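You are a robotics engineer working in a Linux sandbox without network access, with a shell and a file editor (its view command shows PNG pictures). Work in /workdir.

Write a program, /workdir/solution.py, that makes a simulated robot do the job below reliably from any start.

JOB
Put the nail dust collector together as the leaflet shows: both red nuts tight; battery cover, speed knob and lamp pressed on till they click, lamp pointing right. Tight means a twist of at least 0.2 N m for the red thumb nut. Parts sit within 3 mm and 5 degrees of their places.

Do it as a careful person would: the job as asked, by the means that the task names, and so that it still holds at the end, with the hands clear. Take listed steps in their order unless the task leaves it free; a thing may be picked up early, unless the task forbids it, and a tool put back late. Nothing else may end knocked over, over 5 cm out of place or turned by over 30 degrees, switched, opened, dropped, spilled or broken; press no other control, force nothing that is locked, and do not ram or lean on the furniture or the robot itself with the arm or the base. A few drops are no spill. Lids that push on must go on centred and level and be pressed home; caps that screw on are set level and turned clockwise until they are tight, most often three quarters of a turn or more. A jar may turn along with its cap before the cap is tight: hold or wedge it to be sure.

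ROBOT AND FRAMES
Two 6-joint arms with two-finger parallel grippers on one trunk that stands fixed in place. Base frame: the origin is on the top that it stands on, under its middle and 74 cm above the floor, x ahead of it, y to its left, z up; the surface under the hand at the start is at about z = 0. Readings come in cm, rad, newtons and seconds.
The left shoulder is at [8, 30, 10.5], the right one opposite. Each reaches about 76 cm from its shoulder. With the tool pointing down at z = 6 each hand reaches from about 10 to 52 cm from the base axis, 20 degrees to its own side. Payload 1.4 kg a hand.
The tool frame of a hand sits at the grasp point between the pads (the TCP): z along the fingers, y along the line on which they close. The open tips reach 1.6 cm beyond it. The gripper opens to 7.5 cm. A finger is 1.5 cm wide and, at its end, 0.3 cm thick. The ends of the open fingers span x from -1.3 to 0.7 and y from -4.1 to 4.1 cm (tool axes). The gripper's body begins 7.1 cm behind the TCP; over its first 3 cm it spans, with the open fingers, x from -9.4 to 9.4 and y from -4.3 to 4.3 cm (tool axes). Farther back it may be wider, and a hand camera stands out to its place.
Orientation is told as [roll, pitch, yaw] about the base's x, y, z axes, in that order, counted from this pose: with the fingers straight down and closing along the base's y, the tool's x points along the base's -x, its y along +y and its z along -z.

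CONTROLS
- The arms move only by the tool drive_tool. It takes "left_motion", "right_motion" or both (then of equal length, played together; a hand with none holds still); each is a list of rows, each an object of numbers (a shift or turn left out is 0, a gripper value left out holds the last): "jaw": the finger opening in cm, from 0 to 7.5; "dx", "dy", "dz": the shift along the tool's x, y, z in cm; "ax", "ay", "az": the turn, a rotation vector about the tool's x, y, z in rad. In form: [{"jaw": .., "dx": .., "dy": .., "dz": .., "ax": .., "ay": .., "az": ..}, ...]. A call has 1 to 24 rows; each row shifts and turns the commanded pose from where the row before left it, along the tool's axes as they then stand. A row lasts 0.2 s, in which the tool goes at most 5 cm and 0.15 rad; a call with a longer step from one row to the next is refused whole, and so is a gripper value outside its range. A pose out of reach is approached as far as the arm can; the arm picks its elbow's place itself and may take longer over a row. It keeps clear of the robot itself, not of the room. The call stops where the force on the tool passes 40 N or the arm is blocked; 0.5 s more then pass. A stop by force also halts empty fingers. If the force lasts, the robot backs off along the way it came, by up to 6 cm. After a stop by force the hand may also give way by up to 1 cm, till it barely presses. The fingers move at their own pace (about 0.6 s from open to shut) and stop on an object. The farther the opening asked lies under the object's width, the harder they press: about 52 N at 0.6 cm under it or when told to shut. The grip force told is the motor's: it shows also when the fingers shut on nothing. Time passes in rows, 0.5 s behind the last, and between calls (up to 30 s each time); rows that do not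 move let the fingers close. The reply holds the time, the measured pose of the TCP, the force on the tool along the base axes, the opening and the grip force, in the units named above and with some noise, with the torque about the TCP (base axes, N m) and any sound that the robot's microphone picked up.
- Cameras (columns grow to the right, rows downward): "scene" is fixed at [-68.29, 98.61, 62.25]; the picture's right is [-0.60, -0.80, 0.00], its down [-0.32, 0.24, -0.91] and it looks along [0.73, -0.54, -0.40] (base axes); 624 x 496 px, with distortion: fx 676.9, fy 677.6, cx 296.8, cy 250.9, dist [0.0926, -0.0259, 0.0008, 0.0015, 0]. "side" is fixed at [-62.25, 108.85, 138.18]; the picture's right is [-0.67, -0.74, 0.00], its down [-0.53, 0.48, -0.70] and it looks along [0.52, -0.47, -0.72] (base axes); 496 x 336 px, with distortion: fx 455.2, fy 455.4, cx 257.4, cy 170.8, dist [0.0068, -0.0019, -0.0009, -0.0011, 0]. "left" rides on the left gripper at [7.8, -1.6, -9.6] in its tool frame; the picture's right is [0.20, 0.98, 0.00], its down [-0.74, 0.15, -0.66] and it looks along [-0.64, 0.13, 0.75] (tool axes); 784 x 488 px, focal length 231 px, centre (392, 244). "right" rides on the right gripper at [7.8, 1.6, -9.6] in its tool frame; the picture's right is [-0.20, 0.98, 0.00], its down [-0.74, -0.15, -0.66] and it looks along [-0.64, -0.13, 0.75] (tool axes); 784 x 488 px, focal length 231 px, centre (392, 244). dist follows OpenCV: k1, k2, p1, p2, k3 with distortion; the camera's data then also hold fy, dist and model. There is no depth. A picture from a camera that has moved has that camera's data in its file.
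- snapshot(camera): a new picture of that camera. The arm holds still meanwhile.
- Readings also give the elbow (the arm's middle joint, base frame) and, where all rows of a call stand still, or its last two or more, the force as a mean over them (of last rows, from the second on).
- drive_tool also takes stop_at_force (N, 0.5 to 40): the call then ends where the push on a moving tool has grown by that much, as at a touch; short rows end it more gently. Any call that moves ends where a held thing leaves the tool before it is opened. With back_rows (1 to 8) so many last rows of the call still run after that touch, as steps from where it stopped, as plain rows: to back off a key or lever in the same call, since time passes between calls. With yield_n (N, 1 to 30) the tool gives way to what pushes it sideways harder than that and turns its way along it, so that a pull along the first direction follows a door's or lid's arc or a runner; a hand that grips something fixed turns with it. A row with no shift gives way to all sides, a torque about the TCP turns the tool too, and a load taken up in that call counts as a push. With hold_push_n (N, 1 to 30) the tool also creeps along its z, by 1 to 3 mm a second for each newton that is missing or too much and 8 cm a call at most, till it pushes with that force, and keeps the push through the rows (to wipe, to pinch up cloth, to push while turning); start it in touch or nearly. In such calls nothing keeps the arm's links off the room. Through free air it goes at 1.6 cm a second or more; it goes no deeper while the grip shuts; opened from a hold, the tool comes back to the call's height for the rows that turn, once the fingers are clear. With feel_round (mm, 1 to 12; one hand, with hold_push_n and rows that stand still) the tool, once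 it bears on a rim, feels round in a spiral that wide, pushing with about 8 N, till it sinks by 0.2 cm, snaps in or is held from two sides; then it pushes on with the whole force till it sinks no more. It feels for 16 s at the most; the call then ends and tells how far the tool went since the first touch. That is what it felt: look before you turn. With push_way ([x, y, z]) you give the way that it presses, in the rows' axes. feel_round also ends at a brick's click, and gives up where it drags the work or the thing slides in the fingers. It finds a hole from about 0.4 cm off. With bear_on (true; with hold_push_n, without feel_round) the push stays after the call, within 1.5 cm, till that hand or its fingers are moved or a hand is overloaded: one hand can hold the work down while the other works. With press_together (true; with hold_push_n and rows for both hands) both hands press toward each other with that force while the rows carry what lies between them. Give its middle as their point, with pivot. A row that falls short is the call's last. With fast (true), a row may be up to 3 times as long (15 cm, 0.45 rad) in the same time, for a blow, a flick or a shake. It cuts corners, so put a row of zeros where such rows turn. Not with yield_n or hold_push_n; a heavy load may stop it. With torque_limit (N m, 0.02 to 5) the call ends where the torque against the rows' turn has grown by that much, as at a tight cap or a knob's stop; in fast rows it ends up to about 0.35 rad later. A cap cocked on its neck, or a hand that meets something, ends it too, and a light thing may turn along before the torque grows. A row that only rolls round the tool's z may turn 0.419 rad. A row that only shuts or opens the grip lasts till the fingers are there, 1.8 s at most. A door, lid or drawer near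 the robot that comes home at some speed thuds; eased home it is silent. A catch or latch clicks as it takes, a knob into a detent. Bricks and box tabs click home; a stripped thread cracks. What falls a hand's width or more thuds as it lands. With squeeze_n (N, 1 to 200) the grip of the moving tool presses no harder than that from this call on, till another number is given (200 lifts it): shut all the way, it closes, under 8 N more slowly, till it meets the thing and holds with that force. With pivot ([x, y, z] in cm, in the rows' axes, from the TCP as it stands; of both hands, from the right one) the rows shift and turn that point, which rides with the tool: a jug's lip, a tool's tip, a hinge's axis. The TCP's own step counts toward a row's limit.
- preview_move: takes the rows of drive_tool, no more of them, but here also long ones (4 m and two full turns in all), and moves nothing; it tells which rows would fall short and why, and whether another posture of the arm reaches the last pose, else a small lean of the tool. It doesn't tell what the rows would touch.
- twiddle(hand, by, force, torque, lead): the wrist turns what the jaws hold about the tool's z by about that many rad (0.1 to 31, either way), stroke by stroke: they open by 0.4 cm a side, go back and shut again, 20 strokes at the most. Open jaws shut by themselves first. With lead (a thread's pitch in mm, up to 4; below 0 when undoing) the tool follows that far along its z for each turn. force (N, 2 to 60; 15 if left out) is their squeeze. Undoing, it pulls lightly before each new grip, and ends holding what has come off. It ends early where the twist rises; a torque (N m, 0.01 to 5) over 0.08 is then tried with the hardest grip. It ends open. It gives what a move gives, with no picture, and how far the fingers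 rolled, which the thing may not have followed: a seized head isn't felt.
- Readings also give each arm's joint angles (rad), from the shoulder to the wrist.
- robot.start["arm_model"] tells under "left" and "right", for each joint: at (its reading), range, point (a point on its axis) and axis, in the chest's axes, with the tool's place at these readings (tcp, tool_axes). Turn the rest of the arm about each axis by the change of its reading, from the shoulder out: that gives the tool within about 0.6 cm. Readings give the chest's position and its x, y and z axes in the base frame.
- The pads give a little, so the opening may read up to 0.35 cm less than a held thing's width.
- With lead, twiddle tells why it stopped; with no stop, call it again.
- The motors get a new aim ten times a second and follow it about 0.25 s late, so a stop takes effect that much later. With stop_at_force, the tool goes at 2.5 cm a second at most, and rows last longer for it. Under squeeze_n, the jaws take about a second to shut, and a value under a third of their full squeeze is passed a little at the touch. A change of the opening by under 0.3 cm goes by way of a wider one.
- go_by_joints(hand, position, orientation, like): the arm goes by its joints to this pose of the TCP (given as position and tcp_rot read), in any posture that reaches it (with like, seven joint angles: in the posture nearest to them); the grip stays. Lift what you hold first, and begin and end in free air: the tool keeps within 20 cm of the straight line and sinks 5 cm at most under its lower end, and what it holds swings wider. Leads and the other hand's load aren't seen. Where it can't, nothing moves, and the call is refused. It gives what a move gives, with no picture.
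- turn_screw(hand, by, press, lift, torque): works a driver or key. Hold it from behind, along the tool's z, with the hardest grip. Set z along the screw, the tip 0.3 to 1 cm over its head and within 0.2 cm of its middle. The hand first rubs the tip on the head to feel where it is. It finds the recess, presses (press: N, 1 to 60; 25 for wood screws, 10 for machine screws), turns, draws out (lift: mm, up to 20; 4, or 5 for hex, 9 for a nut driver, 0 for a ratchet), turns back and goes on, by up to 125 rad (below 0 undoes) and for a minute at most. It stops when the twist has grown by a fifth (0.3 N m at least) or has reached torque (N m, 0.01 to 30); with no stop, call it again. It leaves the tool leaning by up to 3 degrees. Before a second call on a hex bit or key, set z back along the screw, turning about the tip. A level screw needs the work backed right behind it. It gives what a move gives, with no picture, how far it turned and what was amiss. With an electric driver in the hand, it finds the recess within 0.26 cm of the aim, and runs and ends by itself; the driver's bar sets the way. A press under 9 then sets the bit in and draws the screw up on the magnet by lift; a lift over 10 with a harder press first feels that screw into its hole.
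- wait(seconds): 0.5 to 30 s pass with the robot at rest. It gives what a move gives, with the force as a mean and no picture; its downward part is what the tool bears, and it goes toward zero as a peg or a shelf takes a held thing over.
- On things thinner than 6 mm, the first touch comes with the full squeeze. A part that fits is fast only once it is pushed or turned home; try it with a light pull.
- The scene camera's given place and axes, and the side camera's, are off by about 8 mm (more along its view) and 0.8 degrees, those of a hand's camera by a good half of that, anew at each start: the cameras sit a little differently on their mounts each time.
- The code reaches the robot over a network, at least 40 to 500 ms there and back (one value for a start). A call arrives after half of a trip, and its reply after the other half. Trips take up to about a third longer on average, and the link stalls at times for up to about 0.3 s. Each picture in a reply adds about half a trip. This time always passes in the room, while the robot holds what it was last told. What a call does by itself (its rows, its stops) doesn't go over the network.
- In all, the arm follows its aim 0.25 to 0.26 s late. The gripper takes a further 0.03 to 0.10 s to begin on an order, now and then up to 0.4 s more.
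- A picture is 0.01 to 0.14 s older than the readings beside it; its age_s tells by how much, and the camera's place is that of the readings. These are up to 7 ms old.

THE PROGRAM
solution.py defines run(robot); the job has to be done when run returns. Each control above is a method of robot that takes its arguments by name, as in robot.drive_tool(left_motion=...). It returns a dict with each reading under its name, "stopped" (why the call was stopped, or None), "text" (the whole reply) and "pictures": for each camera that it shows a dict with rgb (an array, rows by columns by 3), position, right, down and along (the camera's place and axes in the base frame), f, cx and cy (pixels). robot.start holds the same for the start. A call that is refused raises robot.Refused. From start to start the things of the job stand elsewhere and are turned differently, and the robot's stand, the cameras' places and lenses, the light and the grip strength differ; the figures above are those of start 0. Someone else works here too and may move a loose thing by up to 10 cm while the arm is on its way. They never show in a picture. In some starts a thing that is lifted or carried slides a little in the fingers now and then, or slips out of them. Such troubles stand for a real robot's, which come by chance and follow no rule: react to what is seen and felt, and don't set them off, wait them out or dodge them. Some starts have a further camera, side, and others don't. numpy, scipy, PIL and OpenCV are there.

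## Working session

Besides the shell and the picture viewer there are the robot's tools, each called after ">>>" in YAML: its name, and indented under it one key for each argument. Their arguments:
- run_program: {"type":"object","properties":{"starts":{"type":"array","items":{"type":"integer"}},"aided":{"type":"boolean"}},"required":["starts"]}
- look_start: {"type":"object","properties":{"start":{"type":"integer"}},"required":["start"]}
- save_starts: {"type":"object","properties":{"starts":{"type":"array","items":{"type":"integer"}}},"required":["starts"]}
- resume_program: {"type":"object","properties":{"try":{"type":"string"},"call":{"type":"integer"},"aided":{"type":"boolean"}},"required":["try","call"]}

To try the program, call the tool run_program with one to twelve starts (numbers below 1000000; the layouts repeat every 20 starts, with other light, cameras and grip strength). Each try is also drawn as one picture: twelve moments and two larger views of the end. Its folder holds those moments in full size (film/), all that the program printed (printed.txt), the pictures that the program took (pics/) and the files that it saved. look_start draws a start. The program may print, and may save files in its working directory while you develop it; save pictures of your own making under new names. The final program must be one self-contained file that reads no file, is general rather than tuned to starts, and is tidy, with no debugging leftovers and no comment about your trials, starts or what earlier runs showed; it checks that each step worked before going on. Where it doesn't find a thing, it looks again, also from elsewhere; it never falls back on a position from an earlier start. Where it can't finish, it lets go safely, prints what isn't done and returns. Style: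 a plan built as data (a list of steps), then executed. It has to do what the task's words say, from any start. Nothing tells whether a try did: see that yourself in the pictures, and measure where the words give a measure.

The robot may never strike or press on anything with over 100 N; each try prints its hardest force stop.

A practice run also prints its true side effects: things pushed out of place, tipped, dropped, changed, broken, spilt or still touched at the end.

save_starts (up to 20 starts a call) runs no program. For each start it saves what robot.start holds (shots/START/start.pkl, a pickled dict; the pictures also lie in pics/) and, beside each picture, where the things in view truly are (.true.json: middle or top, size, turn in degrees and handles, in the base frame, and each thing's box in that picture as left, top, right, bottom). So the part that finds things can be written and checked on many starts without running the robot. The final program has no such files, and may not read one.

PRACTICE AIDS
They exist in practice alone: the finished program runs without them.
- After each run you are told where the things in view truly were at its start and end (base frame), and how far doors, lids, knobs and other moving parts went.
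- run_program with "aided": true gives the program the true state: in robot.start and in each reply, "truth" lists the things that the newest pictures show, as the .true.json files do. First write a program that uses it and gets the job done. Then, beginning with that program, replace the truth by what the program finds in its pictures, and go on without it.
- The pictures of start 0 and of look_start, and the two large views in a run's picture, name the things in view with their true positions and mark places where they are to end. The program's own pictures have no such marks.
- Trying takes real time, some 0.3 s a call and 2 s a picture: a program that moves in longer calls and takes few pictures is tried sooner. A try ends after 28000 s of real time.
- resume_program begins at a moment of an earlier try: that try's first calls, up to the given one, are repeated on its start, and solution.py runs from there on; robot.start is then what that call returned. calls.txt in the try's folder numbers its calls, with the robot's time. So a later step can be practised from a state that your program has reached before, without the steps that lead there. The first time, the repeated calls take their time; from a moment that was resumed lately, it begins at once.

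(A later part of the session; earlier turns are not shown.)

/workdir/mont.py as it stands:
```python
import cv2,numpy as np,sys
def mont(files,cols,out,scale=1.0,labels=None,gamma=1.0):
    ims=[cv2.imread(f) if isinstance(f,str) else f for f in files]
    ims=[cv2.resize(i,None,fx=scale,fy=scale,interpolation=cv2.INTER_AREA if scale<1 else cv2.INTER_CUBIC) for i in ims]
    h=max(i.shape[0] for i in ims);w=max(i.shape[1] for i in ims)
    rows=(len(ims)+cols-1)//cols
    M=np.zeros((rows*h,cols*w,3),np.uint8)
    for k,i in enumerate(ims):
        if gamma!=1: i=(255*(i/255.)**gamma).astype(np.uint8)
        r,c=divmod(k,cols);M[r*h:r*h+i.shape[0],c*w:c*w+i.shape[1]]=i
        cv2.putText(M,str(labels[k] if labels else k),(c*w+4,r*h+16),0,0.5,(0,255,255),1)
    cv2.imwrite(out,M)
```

View /workdir/v/a.png

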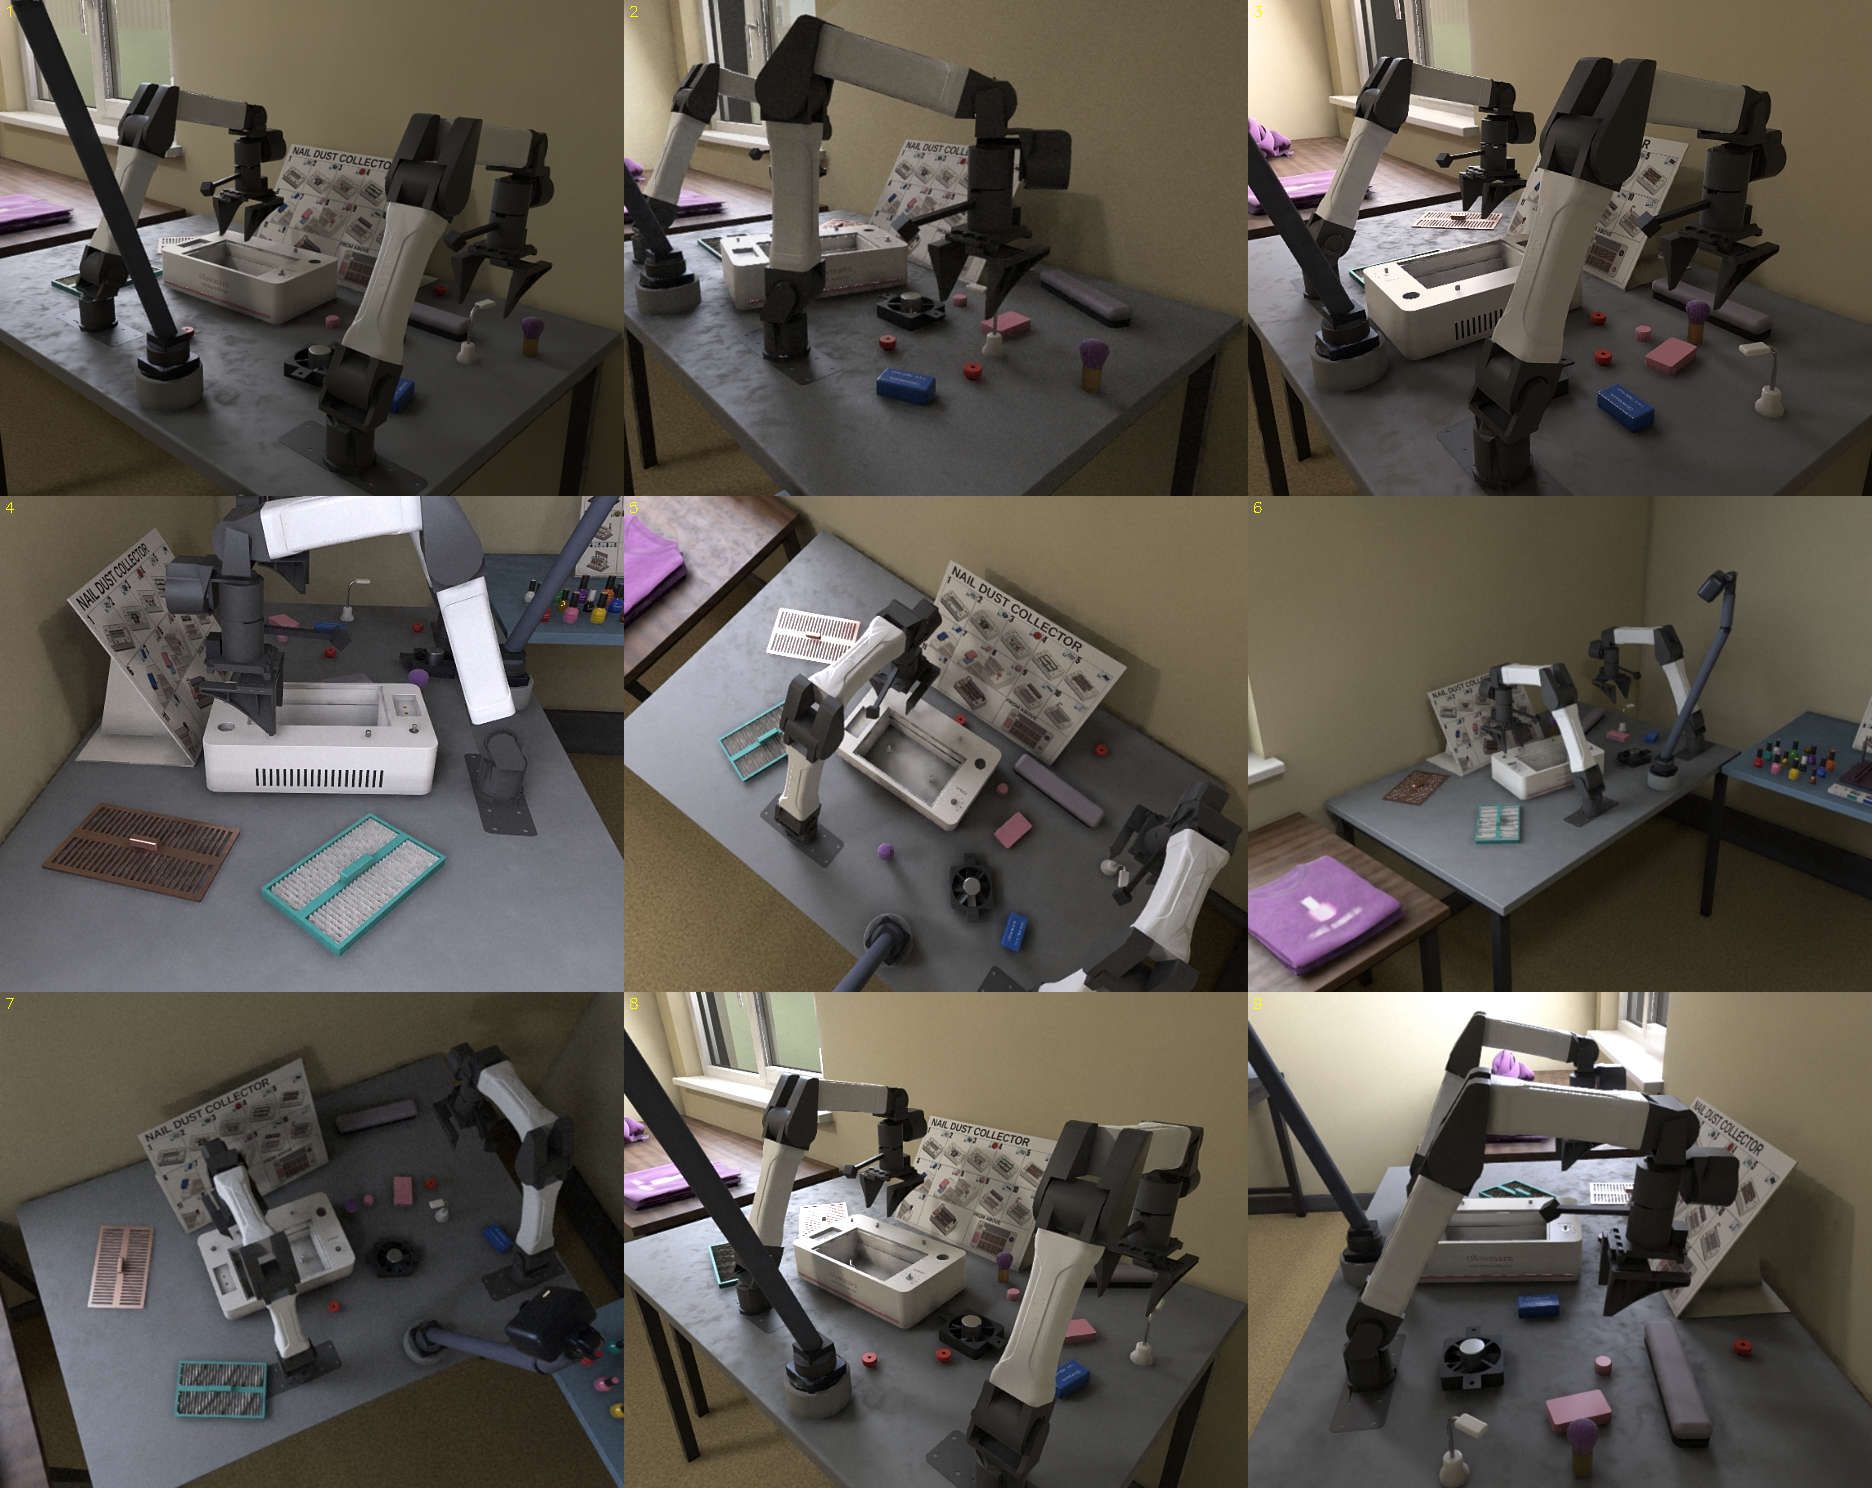

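View /workdir/v/b.png

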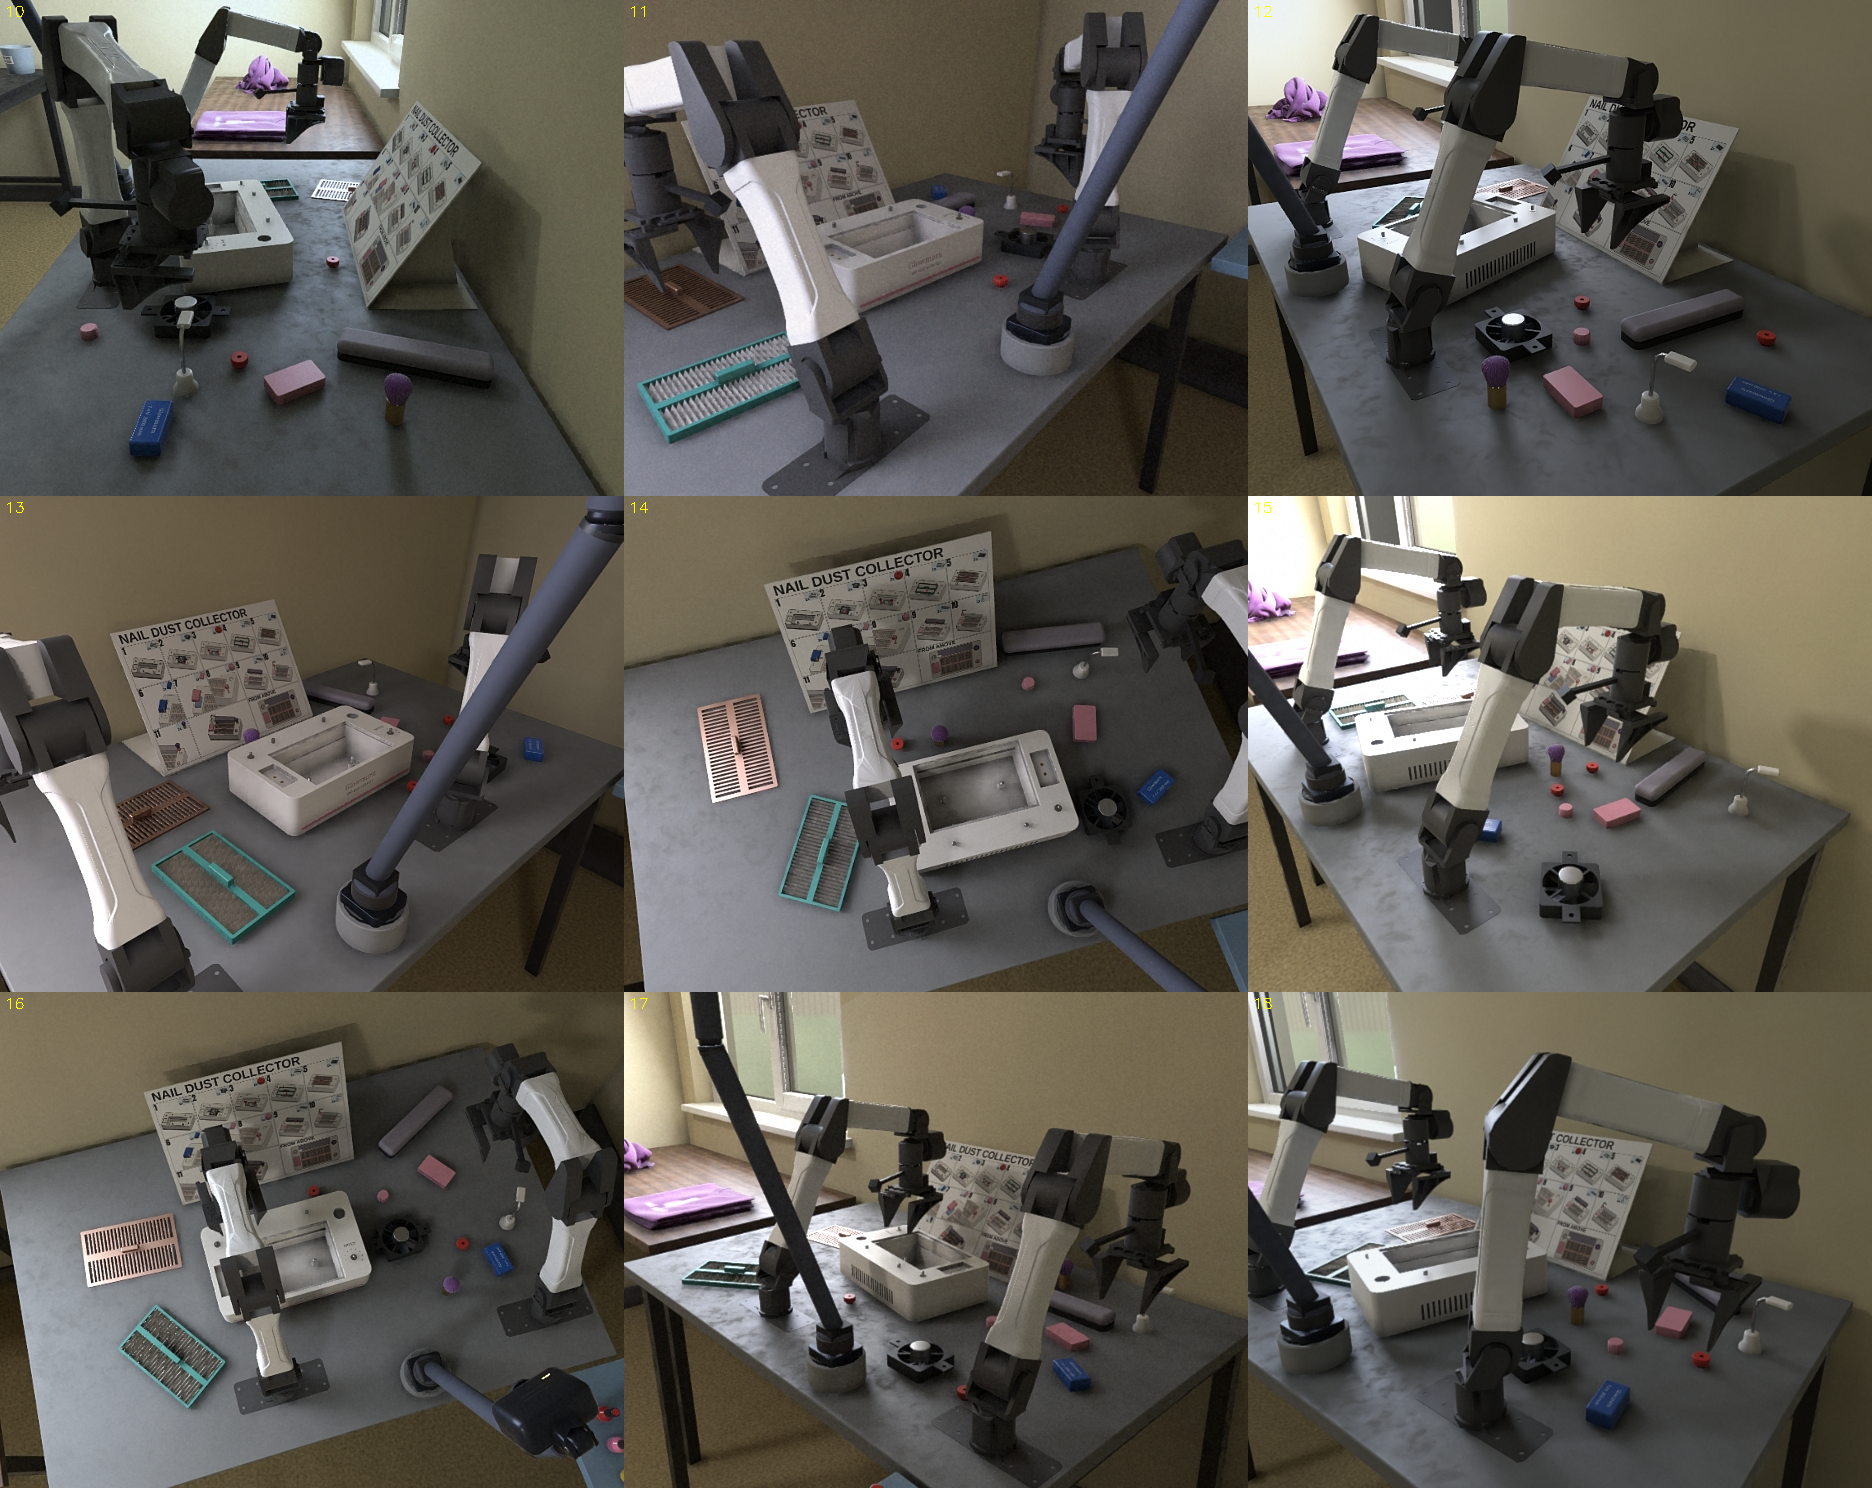

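```bash
cd /workdir; cat > xlib.py <<'E'
import numpy as np, cv2, pickle, time
from scipy.spatial.transform import Rotation as Rot
R0=np.diag([-1.,1.,-1.])
def rpy(r): return Rot.from_euler('xyz',r).as_matrix()@R0
class X:
    def __init__(s,robot):
        s.r=robot; s.last=robot.start; s.log=[]
    def pose(s,h): return np.array(s.last[h+'_position'],float), rpy(s.last[h+'_tcp_rot'])
    def call(s,name,**k):
        o=getattr(s.r,name)(**k)
        if 'left_position' in o: s.last=o
        s.log.append((name,k,o)); return o
    def rows(s,p0,Ra,p1,Rb,step=3.0,turn=0.12):
        rv=Rot.from_matrix(Ra.T@Rb).as_rotvec()
        n=int(max(1,np.ceil(np.linalg.norm(p1-p0)/step),np.ceil(np.linalg.norm(rv)/turn)))
        out=[];R=Ra
        for i in range(n):
            d=R.T@(p1-p0)/n
            out.append(dict(dx=d[0],dy=d[1],dz=d[2],ax=rv[0]/n,ay=rv[1]/n,az=rv[2]/n))
            R=R@Rot.from_rotvec(rv/n).as_matrix()
        return [{k:float(v) for k,v in r.items()} for r in out]
    def go(s,h,p,e,jaw=None,**k):
        p=np.array(p,float);R=rpy(e) if np.ndim(e)==1 else e
        p0,Ra=s.pose(h); rows=s.rows(p0,Ra,p,R)
        if jaw is not None: rows[0]['jaw']=jaw
        for i in range(0,len(rows),24):
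            o=s.call('drive_tool',**{h+'_motion':rows[i:i+24]},**k)
        q,Q=s.pose(h)
        print(h,'go',p.round(2),'err',(q-p).round(2),np.degrees(Rot.from_matrix(Q@R.T).as_rotvec()).round(1),'F',o[h+'_force'],o['stopped'],list(o['pictures']),'t',o['t'])
        return o
    def snap(s,c): return s.call('snapshot',camera=c)
    def save(s): pickle.dump(s.log,open('log.pkl','wb'))
E
cat > x1.py <<'E'
def run(robot):
    x=X(robot)
    print([a for a in dir(robot) if not a.startswith('_')])
    o=x.go('left',[36,29,28],[0,0,0]); print(o['text']); print(o.keys())
    o=x.snap('left'); print(o['text'],o.keys())
    for i in range(3):
        o=x.call('drive_tool',left_motion=[{}]); print(o['left_position'],o['left_tcp_rot'],o['t'])
    for y in (33,26,19,12,5):
        x.go('left',[47+(33-y)*0.1,y,36],[0,-0.1,0]); x.snap('left')
    for y in (5,12,19,26,33):
        x.go('left',[42+(33-y)*0.1,y,27],[0,-0.2,0]); x.snap('left')
    for p in ([38,27,22],[36,37,20],[36,17,20],[30,27,20]):
        x.go('left',p,[0,0.3,0]); x.snap('left')
    o=x.call('preview_move',left_motion=[{'dx':-60}]); print(o)
    for p in ([28,-5,16],[30,-18,18],[44,-10,14],[55,-14,14]):
        x.go('right',p,[0,0.3,0]); x.snap('right')
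    print(x.last.get('truth'))
    x.save()
E
cat xlib.py x1.py > solution.py
```

```text
(no output)
```

>>> run_program:
  starts: [0]
  aided: true

```text
start 0: the program ran to its end; ended at 23 s after 42 calls; force stops 0; side effects: none; picture: runs/002_start0/film.png
truly, at the start (base frame, cm): dust collector housing middle [29.5, 27.4, 4.8], turned 85.0 degrees; fan unit middle [16.3, 0.2, 2.0], turned 140.0 degrees; pleated filter middle [19.4, 57.0, 1.3], turned -152.0 degrees; metal grille middle [49.1, 60.6, 0.9], turned 158.0 degrees; battery pack middle [39.6, -6.0, 1.2], turned -130.0 degrees; dust brush middle [7.6, -14.9, 3.4], turned -162.0 degrees; wrist rest middle [58.2, -13.6, 1.7], turned -165.0 degrees; red thumb nut middle [38.5, -33.2, 0.8], turned 54.0 degrees; red thumb nut middle [28.1, -22.3, 0.8], turned 95.0 degrees; battery cover middle [38.4, -16.9, 0.9], turned -79.0 degrees; clip-on lamp middle [24.9, -14.6, 4.9], turned -42.0 degrees; dust collector leaflet middle [57.6, 19.5, 13.3], turned -82.0 degrees
truly, at the end (base frame, cm): dust collector housing middle [29.5, 27.4, 4.8], turned 85.0 degrees; fan unit middle [16.3, 0.2, 2.0], turned 140.0 degrees; pleated filter middle [19.4, 57.0, 1.3], turned -152.0 degrees; metal grille middle [49.1, 60.6, 0.9], turned 158.0 degrees; battery pack middle [39.6, -6.0, 1.2], turned -130.0 degrees; dust brush middle [7.6, -14.9, 3.4], turned -162.0 degrees; wrist rest middle [58.2, -13.6, 1.7], turned -165.0 degrees; red thumb nut middle [38.5, -33.2, 0.8], turned 54.0 degrees; red thumb nut middle [28.1, -22.3, 0.8], turned 95.0 degrees; battery cover middle [38.4, -16.9, 0.9], turned -79.0 degrees; speed knob middle [30.1, 5.4, 0.9], turned 180.0 degrees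; clip-on lamp middle [24.9, -14.6, 4.9], turned -42.0 degrees; dust collector leaflet middle [57.6, 19.5, 13.3], turned -82.0 degrees
w': -79.0, 'tilt': 0, 'foot_top_z': [0.0, 1.7]}, {'name': 'clip-on lamp', 'centre': [24.9, -14.6, 4.9], 'size': [6.7, 3.4, 9.8], 'yaw': -42.0, 'tilt': 0, 'foot_top_z': [0.0, 9.8]}, {'name': 'dust collector leaflet', 'centre': [57.6, 19.5, 13.3], 'size': [42.0, 19.3, 26.5], 'yaw': -82.0, 'tilt': 0, 'foot_top_z': [0.0, 26.5]}], 'pictures': {}}
right go [28. -5. 16.] err [  6.88 -14.93  -2.66] [  0.1 -10.3   0.3] F [-0.2, 0.4, 1.4] None [] t 20.0
right go [ 30. -18.  18.] err [ 4.77 -1.82 -4.68] [  0.3 -10.    0.1] F [1.2, -0.2, 0.6] None [] t 21.1
right go [ 44. -10.  14.] err [-9.23 -9.72 -0.66] [  0.3 -10.1  -0.1] F [2.5, 0.7, 2.4] None [] t 22.1
right go [ 55. -14.  14.] err [-20.1   -5.69  -0.73] [  0.2 -10.   -0. ] F [-3.1, -1.7, -0.9] None [] t 23.1
[{'name': 'dust collector housing', 'centre': [29.5, 27.4, 4.8], 'size': [33.2, 20.0, 9.6], 'yaw': 85.0, 'tilt': 0, 'foot_top_z': [0.0, 9.6]}, {'name': 'fan unit', 'centre': [16.3, 0.2, 2.0], 'size': [14.2, 8.8, 4.0], 'yaw': 140.0, 'tilt': 0, 'foot_top_z': [0.0, 4.0]}, {'name': 'pleated filter', 'centre': [19.4, 57.0, 1.3], 'size': [20.4, 12.4, 2.5], 'yaw': -152.0, 'tilt': 0, 'foot_top_z': [0.0, 2.5]}, {'name': 'metal grille', 'centre': [49.1, 60.6, 0.9], 'size': [21.4, 13.4, 1.8], 'yaw': 158.0, 'tilt': 0, 'foot_top_z': [0.0, 1.8]}, {'name': 'battery pack', 'centre': [39.6, -6.0, 1.2], 'size': [3.6, 7.0, 2.3], 'yaw': -130.0, 'tilt': 0, 'foot_top_z': [0.0, 2.3]}, {'name': 'dust brush', 'centre': [7.6, -14.9, 3.4], 'size': [3.6, 3.6, 6.8], 'yaw': -162.0, 'tilt': 0, 'foot_top_z': [0.0, 6.8]}, {'name': 'wrist rest', 'centre': [58.2, -13.6, 1.7], 'size': [22.2, 4.8, 3.4], 'yaw': -165.0, 'tilt':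 0, 'foot_top_z': [0.0, 3.4]}, {'name': 'red thumb nut', 'centre': [38.5, -33.2, 0.8], 'size': [2.6, 2.6, 1.6], 'yaw': 54.0, 'tilt': 0, 'foot_top_z': [0.0, 1.6]}, {'name': 'red thumb nut', 'centre': [28.1, -22.3, 0.8], 'size': [2.6, 2.6, 1.6], 'yaw': 95.0, 'tilt': 0, 'foot_top_z': [0.0, 1.6]}, {'name': 'battery cover', 'centre': [38.4, -16.9, 0.9], 'size': [4.4, 7.7, 1.7], 'yaw': -79.0, 'tilt': 0, 'foot_top_z': [0.0, 1.7]}, {'name': 'speed knob', 'centre': [30.1, 5.4, 0.9], 'size': [2.6, 2.6, 1.7], 'yaw': 180.0, 'tilt': 0, 'foot_top_z': [0.0, 1.7]}, {'name': 'clip-on lamp', 'centre': [24.9, -14.6, 4.9], 'size': [6.7, 3.4, 9.8], 'yaw': -42.0, 'tilt': 0, 'foot_top_z': [0.0, 9.8]}, {'name': 'dust collector leaflet', 'centre': [57.6, 19.5, 13.3], 'size': [42.0, 19.3, 26.5], 'yaw': -82.0, 'tilt': 0, 'foot_top_z': [0.0, 26.5]}]
```

```bash
cd /workdir; ls runs/002_start0 runs/002_start0/pics; cut -c1-400 runs/002_start0/printed.txt | grep -v '^right_\|^chest' | head -70; cut -c1-200 runs/002_start0/calls.txt | tail -14; cat runs/002_start0/*.json | head
```

```text
runs/002_start0:
calls.txt
film
film.png
log.pkl
pics
printed.txt
solution.py

runs/002_start0/pics:
000_left.json
000_left.png
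000_right.json
000_right.png
000_scene.json
000_scene.png
000_side.json
000_side.png
002_left.json
002_left.png
007_left.json
007_left.png
010_left.json
010_left.png
012_left.json
012_left.png
014_left.json
014_left.png
016_left.json
016_left.png
018_left.json
018_left.png
021_left.json
021_left.png
023_left.json
023_left.png
025_left.json
025_left.png
027_left.json
027_left.png
029_left.json
029_left.png
032_left.json
032_left.png
034_left.json
034_left.png
036_left.json
036_left.png
039_right.json
039_right.png
041_right.json
041_right.png
044_right.json
044_right.png
046_right.json
046_right.png
['Refused', 'start']
left go [36. 29. 28.] err [  2.76   0.63 -12.68] [-0.2  0.8  0. ] F [7.0, -0.8, 2.6] None [] t 1.2
t: 1.2
left_position: [38.76, 29.63, 15.32]
left_tcp_rot: [-0.003, 0.014, 0.0]
left_force: [7.0, -0.8, 2.6]
left_ft_torque: [-0.02, 0.03, 0.05]
left_finger_gap: 7.5
left_gripper_force: 0.0
left_joint angles: [0.009, 0.417, 0.0, 1.206, 1.531, 1.567, 0.009]
left_elbow: [18.71, 29.92, 34.59]
left hand out of reach, approached as far as the arm can: row 2 (row 2: joint 4 at its end (1 is at the shoulder); short by 1.5 cm and 0.0 rad)
left joints allow a turn about the tool's z of: [2.094, -2.094]
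dict_keys(['stopped', 'text', 't', 'left_position', 'left_tcp_rot', 'left_force', 'left_ft_torque', 'left_finger_gap', 'left_gripper_force', 'left_joint angles', 'left_elbow', 'left hand out of reach, approached as far as the arm can', 'right_position', 'right_tcp_rot', 'right_force', 'right_ft_torque', 'right_finger_gap', 'right_gripper_force', 'right_joint angles', 'right_elbow', "left joints al
taken dict_keys(['stopped', 'text', 'taken', 'truth', 'pictures'])
[38.75, 29.59, 15.35] [-0.003, 0.014, 0.0] 2.2
[38.75, 29.59, 15.35] [-0.003, 0.014, 0.0] 3.1
[38.75, 29.59, 15.35] [-0.003, 0.014, 0.0] 3.9
left go [47. 33. 36.] err [ -8.26  -3.41 -20.5 ] [-0.2  6.2 -0. ] F [5.9, 0.1, 2.5] None [] t 4.7
left go [47.7 26.  36. ] err [ -8.97   3.56 -20.51] [-0.2  6.3 -0. ] F [0.4, 0.5, -0.1] None [] t 5.8
left go [48.4 19.  36. ] err [ -9.54  10.46 -20.28] [-0.2  5.8 -0.1] F [5.0, 0.2, 1.9] None [] t 6.8
left go [49.1 12.  36. ] err [-10.22  17.21 -20.23] [-0.2  5.7 -0.2] F [-4.6, 0.4, -3.6] None [] t 7.8
left go [49.8  5.  36. ] err [-10.88  23.58 -19.98] [-0.1  5.1 -0.2] F [-4.5, 0.7, -3.5] None [] t 8.8
left go [44.8  5.  27. ] err [ -5.62  22.73 -10.61] [-0.3  9.9 -0. ] F [-6.2, 0.4, -4.3] None [] t 9.8
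left go [44.1 12.  27. ] err [ -4.7   15.02 -10.3 ] [-0.4  9.  -0.3] F [0.3, 0.1, 0.4] None [] t 10.8
left go [43.4 19.  27. ] err [ -4.     7.65 -10.13] [-0.3  8.7 -0.3] F [-0.2, -0.1, -0.6] None [] t 11.8
left go [42.7 26.  27. ] err [-3.2   0.61 -9.93] [-0.3  8.1 -0. ] F [4.5, -1.3, 1.3] None [] t 12.9
left go [42. 33. 27.] err [-2.48 -6.24 -9.72] [-0.4  7.8  0.2] F [3.9, -1.6, 1.9] None [] t 13.9
left go [38. 27. 22.] err [ 1.52 -0.25 -4.73] [ -0.4 -20.8   0.2] F [-0.3, -0.6, 0.2] None [] t 14.9
left go [36. 37. 20.] err [  3.41 -10.04  -2.62] [ -0.4 -21.1   0.3] F [2.7, -0.2, 1.7] None [] t 16.1
left go [36. 17. 20.] err [ 3.31  9.91 -2.7 ] [ -0.4 -20.9   0.2] F [0.8, 0.1, 1.0] None [] t 17.1
left go [30. 27. 20.] err [ 9.13 -0.17 -2.78] [ -0.4 -20.6   0. ] F [0.4, -0.7, -0.7] None [] t 18.1
{'stopped': None, 'text': 'left hand would fall short: row 1 (row 1: joint 4 at its end (1 is at the shoulder); short by 59.6 cm and 0.0 rad; no clear posture reaches the last pose from here)', 'left hand would fall short': 'row 1 (row 1: joint 4 at its end (1 is at the shoulder); short by 59.6 cm and 0.0 rad; no clear posture reaches the last pose from here)', 'truth': [{'name': 'dust collector h
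right go [28. -5. 16.] err [  6.88 -14.93  -2.66] [  0.1 -10.3   0.3] F [-0.2, 0.4, 1.4] None [] t 20.0
right go [ 30. -18.  18.] err [ 4.77 -1.82 -4.68] [  0.3 -10.    0.1] F [1.2, -0.2, 0.6] None [] t 21.1
right go [ 44. -10.  14.] err [-9.23 -9.72 -0.66] [  0.3 -10.1  -0.1] F [2.5, 0.7, 2.4] None [] t 22.1
right go [ 55. -14.  14.] err [-20.1   -5.69  -0.73] [  0.2 -10.   -0. ] F [-3.1, -1.7, -0.9] None [] t 23.1
[{'name': 'dust collector housing', 'centre': [29.5, 27.4, 4.8], 'size': [33.2, 20.0, 9.6], 'yaw': 85.0, 'tilt': 0, 'foot_top_z': [0.0, 9.6]}, {'name': 'fan unit', 'centre': [16.3, 0.2, 2.0], 'size': [14.2, 8.8, 4.0], 'yaw': 140.0, 'tilt': 0, 'foot_top_z': [0.0, 4.0]}, {'name': 'pleated filter', 'centre': [19.4, 57.0, 1.3], 'size': [20.4, 12.4, 2.5], 'yaw': -152.0, 'tilt': 0, 'foot_top_z': [0.0, 2
29 16.2 s snapshot
30 17.1 s drive_tool
31 17.2 s snapshot
32 18.1 s drive_tool
33 18.2 s snapshot
34 18.4 s preview_move
35 20.0 s drive_tool
36 20.1 s snapshot
37 21.1 s drive_tool
38 21.2 s snapshot
39 22.1 s drive_tool
40 22.2 s snapshot
41 23.1 s drive_tool
42 23.2 s snapshotcat: 'runs/002_start0/*.json': No such file or directory
```

```bash
cd /workdir; cat > kin0.py <<'E'
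import pickle,numpy as np
from scipy.spatial.transform import Rotation as Rot
np.set_printoptions(precision=3,suppress=True,linewidth=160)
def chain(m,q):
    T=np.eye(4);out=[]
    for a,p,q0,qq in zip(m['axis'],m['point'],m['at'],q):
        a=np.array(a);p=np.array(p)
        out.append((T[:3,:3]@p+T[:3,3],T[:3,:3]@a))
        if np.linalg.norm(a)<.5: continue
        R=Rot.from_rotvec(a/np.linalg.norm(a)*(qq-q0)).as_matrix()
        S=np.eye(4);S[:3,:3]=R;S[:3,3]=p-R@p;T=T@S
    return out,T[:3,:3]@m['tcp']+T[:3,3],T[:3,:3]@np.array(m['tool_axes']).T
if __name__=='__main__':
  for s in (0,10):
    d=pickle.load(open(f'shots/{s}/start.pkl','rb'))
    for h in ('left','right'):
        m=d['arm_model'][h]
        o,p,R=chain(m,[0,0,0,0,0,np.pi/2,0])
        print(s,h,m['at'])
        for a in o: print(*a)
        print(p);print(R)
  L=pickle.load(open('runs/002_start0/log.pkl','rb'))
  d=pickle.load(open(f'shots/0/start.pkl','rb'))
  for n,k,o in L[-12:]:
    if n=='drive_tool':
        for h in ('left','right'):
            _,p,R=chain(d['arm_model'][h],o[h+'_joint angles']); print(p+[0,0,10.5]-o[h+'_position'],end=' ')
        print()
E
python3 kin0.py
```

```text
0 left [0.00681, 0.44, 0.0, 1.32156, 1.39504, 1.56678, 0.00681]
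[ 6.   30.   -4.09] [ 0.  0. -1.]
[ 8.    29.994  0.   ] [-0.  1.  0.]
[ 8.    29.994  0.   ] [0. 0. 0.]
[ 8.003 30.    26.406] [-0.  1.  0.]
[ 2.009 30.001 50.905] [-0.  1.  0.]
[-1.942 29.997 58.296] [-1. -0. -0.]
[ 2.015 30.004 61.836] [-0.  0. -1.]
[ 6.409 29.996 74.934]
[[ 1. -0.  0.]
 [ 0.  1. -0.]
 [-0.  0.  1.]]
0 right [0.00681, 0.45099, 0.0, 1.28578, 1.43117, 1.56608, 0.00681]
[  6.   -30.    -4.09] [0. 0. 1.]
[  8.    -29.994   0.   ] [0. 1. 0.]
[  8.    -29.994   0.   ] [0. 0. 0.]
[  7.995 -30.001  26.397] [ 0.  1. -0.]
[  1.983 -29.999  50.901] [ 0.  1. -0.]
[ -1.963 -29.993  58.31 ] [ 1. -0.  0.]
[  1.985 -29.993  61.835] [-0.  0.  1.]
[  6.381 -29.994  74.936]
[[ 1.  0. -0.]
 [-0.  1.  0.]
 [ 0. -0.  1.]]
10 left [0.00716, 0.43878, 0.0, 1.35298, 1.36066, 1.56451, 0.00628]
[ 6.   30.   -4.09] [ 0.  0. -1.]
[ 8.    29.994  0.   ] [0. 1. 0.]
[ 8.    29.994  0.   ] [0. 0. 0.]
[ 8.004 29.995 26.403] [ 0.  1. -0.]
[ 2.    29.997 50.893] [0. 1. 0.]
[-1.95  30.005 58.301] [-1.  0. -0.]
[ 1.992 29.998 61.824] [-0.  0. -1.]
[ 6.4   29.995 74.923]
[[ 1.  0.  0.]
 [-0.  1. -0.]
 [-0.  0.  1.]]
10 right [-1.02451, 0.02374, 0.0, 1.79123, 1.32052, 1.5804, -1.02905]
[  6.   -30.    -4.09] [0. 0. 1.]
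[  8.001 -30.      0.   ] [-0.  1.  0.]
[  8.001 -30.      0.   ] [0. 0. 0.]
[  7.999 -29.993  26.407] [-0.  1. -0.]
[  1.997 -30.004  50.911] [-0.  1. -0.]
[ -1.952 -29.999  58.315] [ 1.  0. -0.]
[  1.999 -29.998  61.841] [-0.  0.  1.]
[  6.403 -29.993  74.945]
[[ 1. -0. -0.]
 [ 0.  1.  0.]
 [-0. -0.  1.]]
[-0.039 -0.011 -0.03 ] [-0.013 -0.001  0.036] 
[-0.033  0.025 -0.02 ] [ 0.004  0.001 -0.024] 
[-0.033  0.015 -0.02 ] [-0.025 -0.026  0.02 ] 
[-0.033  0.005 -0.02 ] [-0.025  0.014  0.036] 
[-0.033  0.015 -0.02 ] [-0.014  0.025  0.04 ] 
```

```bash
cd /workdir; cat > kin.py <<'E'
import numpy as np
from scipy.spatial.transform import Rotation as Rot
R0=np.diag([-1.,1.,-1.])
def rx(a): c,s=np.cos(a),np.sin(a); return np.array([[1,0,0],[0,c,-s],[0,s,c]])
def ry(a): c,s=np.cos(a),np.sin(a); return np.array([[c,0,s],[0,1,0],[-s,0,c]])
def rz(a): c,s=np.cos(a),np.sin(a); return np.array([[c,-s,0],[s,c,0],[0,0,1]])
def rpy(r): return rz(r[2])@ry(r[1])@rx(r[0])@R0
SIDE={'left':1,'right':-1}
LO=np.array([-2.58,-1.535,0.035,-1.535,-1.535,-2.059]);HI=np.array([2.58,2.059,3.054,1.535,1.535,2.059])
def fk(h,q):
    R=rz(q[0]);p=np.array([6,30*SIDE[h],10.5])+R@[2,0,0]
    R=R@ry(q[1]);p=p+R@[0,0,26.4]
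    R=R@ry(q[2]);p=p+R@[-6,0,24.5]
    R=R@ry(q[3]);p=p+R@[0,0,7.4]
    R=R@rx(q[4])@rz(q[5]);return p+R@[4.4,0,16.63],R
def ik(h,p,R):
    W=p-R@[4.4,0,16.63]-[6,30*SIDE[h],10.5]
    q1=np.arctan2(W[1],W[0]);M=rz(-q1)@R
    q5=np.arcsin(-M[1,2]);a=np.arctan2(M[0,2],M[2,2])%(2*np.pi);q6=np.arctan2(M[1,0],M[1,1])
    x=np.hypot(W[0],W[1])-2-7.4*np.sin(a);z=W[2]-7.4*np.cos(a)
    L1=26.4;L2=np.hypot(6,24.5);c=(x*x+z*z-L1*L1-L2*L2)/(2*L1*L2)
    if abs(c)>1: return None
    e=np.arccos(c);q2=np.arctan2(x,z)-np.arctan2(L2*np.sin(e),L1+L2*c);q3=e+np.arctan2(6,24.5)
    return np.array([q1,q2,q3,a-q2-q3,q5,q6])
def margin(q): return -9 if q is None else min((q-LO).min(),(HI-q).min())
def qread(h,j):
    s=-SIDE[h];return np.array([s*j[0],j[1],j[3],j[4],s*(j[5]-np.pi/2),s*j[6]])
E
python3 -c "
from kin import *
import pickle
d=pickle.load(open('shots/10/start.pkl','rb'))
for h in SIDE:
    q=qread(h,d[h+'_joint angles']);print(q,ik(h,np.array(d[h+'_position']),rpy(d[h+'_tcp_rot'])).round(3))
print('min outward tilt (deg) for r,z at margin .05')
print('z\\\\r',*[f'{r:4d}' for r in range(8,72,4)])
for z in (1,4,8,10,12,15,18,22,26,30):
    row=[]
    for r in range(8,72,4):
        ok=[t for t in range(-30,91,1) if margin(ik('left',np.array([6+r,30,z]),rpy([0,-np.radians(t),0])))>.05]
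        row.append(f'{ok[0]:4d}' if ok else '   -')
    print(f'{z:3d}',*row)
"
cat > xlib.py <<'E'
import cv2, pickle, time
class X:
    def __init__(s,robot):
        s.r=robot; s.last=robot.start; s.log=[]
        s.cmd={h:s.pose(h) for h in SIDE}
    def pose(s,h): return np.array(s.last[h+'_position'],float), rpy(s.last[h+'_tcp_rot'])
    def call(s,name,**k):
        o=getattr(s.r,name)(**k)
        if 'left_position' in o: s.last=o
        s.log.append((name,k,o,dict(s.cmd))); return o
    def go(s,h,p,e,jaw=None,joint=True,hold=0,**k):
        p=np.array(p,float);R=rpy(e) if np.ndim(e)==1 else e
        p0,Ra=s.cmd[h]; q0=ik(h,p0,Ra);q1=ik(h,p,R)
        if margin(q1)<0.02: print('unreachable',p,q1); return
        rv=Rot.from_matrix(Ra.T@R).as_rotvec()
        n=int(max(1,np.ceil(np.linalg.norm(p-p0)/2.5),np.ceil(np.linalg.norm(rv)/.1),np.ceil(abs(q1-q0).max()/.1)))
        rows=[];pa,A=p0,Ra
        for i in range(1,n+1):
            pb,B=fk(h,q0+(q1-q0)*i/n) if joint else (p0+(p-p0)*i/n,Ra@Rot.from_rotvec(rv*i/n).as_matrix())
            rows.append(dict(zip(('dx','dy','dz','ax','ay','az'),map(float,[*(A.T@(pb-pa)),*Rot.from_matrix(A.T@B).as_rotvec()]))))
            pa,A=pb,B
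        if jaw is not None: rows[0]['jaw']=jaw
        rows+=[{}]*hold
        s.cmd[h]=(p,R)
        for i in range(0,len(rows),24):
            o=s.call('drive_tool',**{h+'_motion':rows[i:i+24]},**k)
        s.report(h,o); return o
    def report(s,h,o):
        p,R=s.cmd[h];q,Q=s.pose(h)
        extra=[l for l in o['text'].split('\n') if not l.startswith(('left_','right_','chest','t:')) and 'joints allow' not in l]
        print(h,p.round(1),'err',(q-p).round(2),np.degrees(Rot.from_matrix(Q@R.T).as_rotvec()).round(1),'F',o[h+'_force'],o[h+'_ft_torque'],'gap',o[h+'_finger_gap'],o[h+'_gripper_force'],o['stopped'],'t',o['t'],extra or '')
    def snap(s,c): return s.call('snapshot',camera=c)
    def save(s): pickle.dump(s.log,open('log.pkl','wb'))
E
cat > x1.py <<'E'
def run(robot):
    x=X(robot)
    x.go('left',[36,29,22],[0,-0.4,0])
    x.go('left',[44,29,30],[0,-0.7,0]);x.snap('left')
    for y in (33,24,15,6):
        x.go('left',[51+(33-y)*0.13,y,24],[0,-0.75,0]); x.snap('left')
    for y in (6,15,24,33):
        x.go('left',[47.5+(33-y)*0.13,y,18],[0,-0.55,0]); x.snap('left')
    for y in (33,24,15,6):
        x.go('left',[45+(33-y)*0.13,y,14],[0,-0.35,0]); x.snap('left')
    for p in ([42,27,20],[40,37,17],[40,17,17],[34,27,17]):
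        x.go('left',p,[0,-0.3,0]); x.snap('left')
    for p in ([30,0,14],[30,-10,16],[44,-10,14],[50,-14,14]):
        x.go('right',p,[0,-0.3,0.3]); x.snap('right')
    x.save()
E
cat kin.py xlib.py x1.py > solution.py
```

```text
[-0.007       0.438       1.353       1.361       0.00679633 -0.007     ] [-0.007  0.438  1.354  1.36   0.007 -0.005]
[-1.025       0.024       1.791       1.321       0.01020367 -1.03      ] [-1.024  0.023  1.792  1.32   0.01  -1.029]
min outward tilt (deg) for r,z at margin .05
z\r    8   12   16   20   24   28   32   36   40   44   48   52   56   60   64   68
  1  -30  -30  -30  -30  -30  -30  -24  -18  -11   -5    3   12   21   30   40   50
  4  -30  -30  -30  -30  -30  -26  -20  -14   -8   -1    6   15   24   32   42   51
  8  -30  -30  -30  -27  -22  -18  -13   -8   -3    3   10   18   27   36   45   54
 10  -21  -24  -23  -21  -17  -13   -9   -5    0    6   12   20   29   38   46   56
 12   -3  -13  -15  -14  -12   -9   -5   -1    3    9   15   23   31   40   48   57
 15   17    3   -3   -5   -4   -2    1    4    8   13   19   27   35   43   51   60
 18   30   15    8    5    4    5    7   10   13   18   23   31   39   46   55   64
 22   41   28   20   16   14   14   15   17   20   24   30   37   44   52   60   68
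 26    -   38   31   26   24   23   23   25   27   31   37   43   50   57   65   74
 30    -   47   40   35   33   31   31   32   35   39   44   50   57   64   71   80
```

>>> run_program:
  starts: [0]
  aided: true

```text
start 0: the program ran to its end; ended at 41 s after 42 calls; force stops 0; side effects: none; picture: runs/003_start0/film.png
truly, at the start (base frame, cm): dust collector housing middle [29.5, 27.4, 4.8], turned 85.0 degrees; fan unit middle [16.3, 0.2, 2.0], turned 140.0 degrees; pleated filter middle [19.4, 57.0, 1.3], turned -152.0 degrees; metal grille middle [49.1, 60.6, 0.9], turned 158.0 degrees; battery pack middle [39.6, -6.0, 1.2], turned -130.0 degrees; dust brush middle [7.6, -14.9, 3.4], turned -162.0 degrees; wrist rest middle [58.2, -13.6, 1.7], turned -165.0 degrees; red thumb nut middle [38.5, -33.2, 0.8], turned 54.0 degrees; red thumb nut middle [28.1, -22.3, 0.8], turned 95.0 degrees; battery cover middle [38.4, -16.9, 0.9], turned -79.0 degrees; clip-on lamp middle [24.9, -14.6, 4.9], turned -42.0 degrees; dust collector leaflet middle [57.6, 19.5, 13.3], turned -82.0 degrees
truly, at the end (base frame, cm): dust collector housing middle [29.5, 27.4, 4.8], turned 85.0 degrees; fan unit middle [16.3, 0.2, 2.0], turned 140.0 degrees; pleated filter middle [19.4, 57.0, 1.3], turned -152.0 degrees; metal grille middle [49.1, 60.6, 0.9], turned 158.0 degrees; battery pack middle [39.6, -6.0, 1.2], turned -130.0 degrees; dust brush middle [7.6, -14.9, 3.4], turned -162.0 degrees; wrist rest middle [58.2, -13.6, 1.7], turned -165.0 degrees; red thumb nut middle [38.5, -33.2, 0.8], turned 54.0 degrees; red thumb nut middle [28.1, -22.3, 0.8], turned 95.0 degrees; battery cover middle [38.4, -16.9, 0.9], turned -79.0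 degrees; clip-on lamp middle [24.9, -14.6, 4.9], turned -42.0 degrees; dust collector leaflet middle [57.6, 19.5, 13.3], turned -82.0 degrees
0.4  0. ] F [-0.4, 0.5, -0.2] [-0.01, 0.02, -0.02] gap 7.5 0.1 None t 3.3 
left [51. 33. 24.] err [-0.18 -0.22  0.35] [-0.1 -0.2  0.4] F [2.4, -0.3, 2.5] [0.03, 0.1, 0.05] gap 7.5 0.1 None t 5.1 
left [52.2 24.  24. ] err [-0.18  0.05 -0.09] [-0.3 -0.1  0.1] F [-2.1, 1.3, -2.4] [-0.04, -0.02, -0.04] gap 7.5 0.0 None t 6.7 
left [53.3 15.  24. ] err [-0.08  0.17 -0.02] [-0.2 -0.   0.1] F [-7.7, 4.2, -5.6] [-0.03, -0.07, -0.08] gap 7.5 0.0 None t 8.3 
unreachable [54.51  6.   24.  ] None
left [51.  6. 18.] err [-0.1   0.18  0.43] [-0.2 -0.5 -0.3] F [3.1, -1.6, 2.2] [-0.02, 0.05, -0.08] gap 7.5 0.1 None t 10.3 
left [49.8 15.  18. ] err [-0.02 -0.18 -0.04] [0.2 0.2 0.3] F [3.9, -1.6, 4.2] [0.0, 0.05, 0.02] gap 7.5 0.1 None t 12.5 
left [48.7 24.  18. ] err [ 0.26  0.07 -0.29] [0.1 0.3 0.3] F [4.2, -1.0, 2.8] [0.01, 0.04, 0.08] gap 7.5 0.1 None t 14.2 
left [47.5 33.  18. ] err [ 0.19  0.03 -0.17] [0.1 0.1 0.2] F [-1.6, 0.0, -1.4] [-0.02, 0.01, 0.07] gap 7.5 0.0 None t 15.8 
left [45. 33. 14.] err [ 0.19 -0.12  0.25] [-0.2 -0.5  0.1] F [1.8, 1.6, 1.4] [-0.02, 0.0, -0.07] gap 7.5 0.1 None t 17.2 
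left [46.2 24.  14. ] err [ 0.08 -0.01  0.07] [-0.2 -0.2 -0.1] F [-3.0, 0.7, -1.6] [-0.05, -0.03, -0.06] gap 7.5 0.0 None t 18.8 
left [47.3 15.  14. ] err [-0.09  0.2   0.05] [-0.2 -0.1  0.1] F [-6.4, 2.1, -3.4] [-0.04, 0.0, -0.06] gap 7.5 0.1 None t 20.4 
left [48.5  6.  14. ] err [0.08 0.   0.07] [-0.3 -0.1  0. ] F [-7.3, 4.4, -3.1] [-0.05, 0.0, -0.03] gap 7.5 0.1 None t 22.6 
left [42. 27. 20.] err [ 0.23 -0.04 -0.38] [0.2 0.  0.1] F [5.4, -0.5, 3.5] [0.03, 0.01, 0.06] gap 7.5 0.0 None t 25.4 
left [40. 37. 17.] err [ 0.18 -0.09 -0.06] [0.2 0.4 0.1] F [2.2, -0.9, 2.0] [0.01, 0.08, 0.09] gap 7.5 0.2 None t 27.2 
left [40. 17. 17.] err [-0.09  0.49 -0.25] [-0.1 -0.1 -0.1] F [-5.2, 1.7, -4.0] [-0.06, -0.02, -0.07] gap 7.5 0.1 None t 29.7 
left [34. 27. 17.] err [ 0.    0.11 -0.05] [ 0.2  0.2 -0.2] F [3.3, -1.0, 1.6] [0.04, 0.0, 0.06] gap 7.5 0.0 None t 31.5 
right [30.  0. 14.] err [-0.19 -0.13 -0.1 ] [-0.4  0.5  0.1] F [0.1, -0.4, 0.4] [-0.02, 0.04, 0.06] gap 7.5 0.0 None t 34.9 
right [ 30. -10.  16.] err [-0.23 -0.01 -0.03] [-0.4 -0.  -0.1] F [3.5, 3.5, 2.5] [-0.03, -0.06, -0.07] gap 7.5 0.1 None t 36.7 
right [ 44. -10.  14.] err [-0.06 -0.15 -0.06] [-0.2 -0.2 -0.2] F [-4.5, -2.1, -3.5] [-0.02, -0.07, -0.03] gap 7.5 0.0 None t 38.7 
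right [ 50. -14.  14.] err [-0.1  -0.03  0.1 ] [-0.3 -0.1 -0.1] F [-10.2, -3.5, -4.2] [-0.02, -0.08, -0.04] gap 7.5 0.1 None t 40.3
```

```bash
cd /workdir; ls runs/003_start0/pics | grep png | tr '\n' ' '; python3 -c "
from mont import *
import pickle
L=pickle.load(open('runs/003_start0/log.pkl','rb'))
P=[list(o['pictures'].values())[0]['rgb'][::-1,::-1,::-1].copy() for n,k,o,c in L if n=='snapshot']
print(len(P))
mont([P[0]],1,'v/a.png',scale=2)
mont([P[i] for i in (1,2,3,5,6,7)],2,'v/b.png',scale=1.2)
"
```

```text
000_left.png 000_right.png 000_scene.png 000_side.png 003_left.png 006_left.png 008_left.png 010_left.png 011_left.png 014_left.png 016_left.png 018_left.png 021_left.png 023_left.png 025_left.png 027_left.png 030_left.png 032_left.png 034_left.png 037_left.png 039_left.png 042_right.png 044_right.png 046_right.png 049_right.png 21
```

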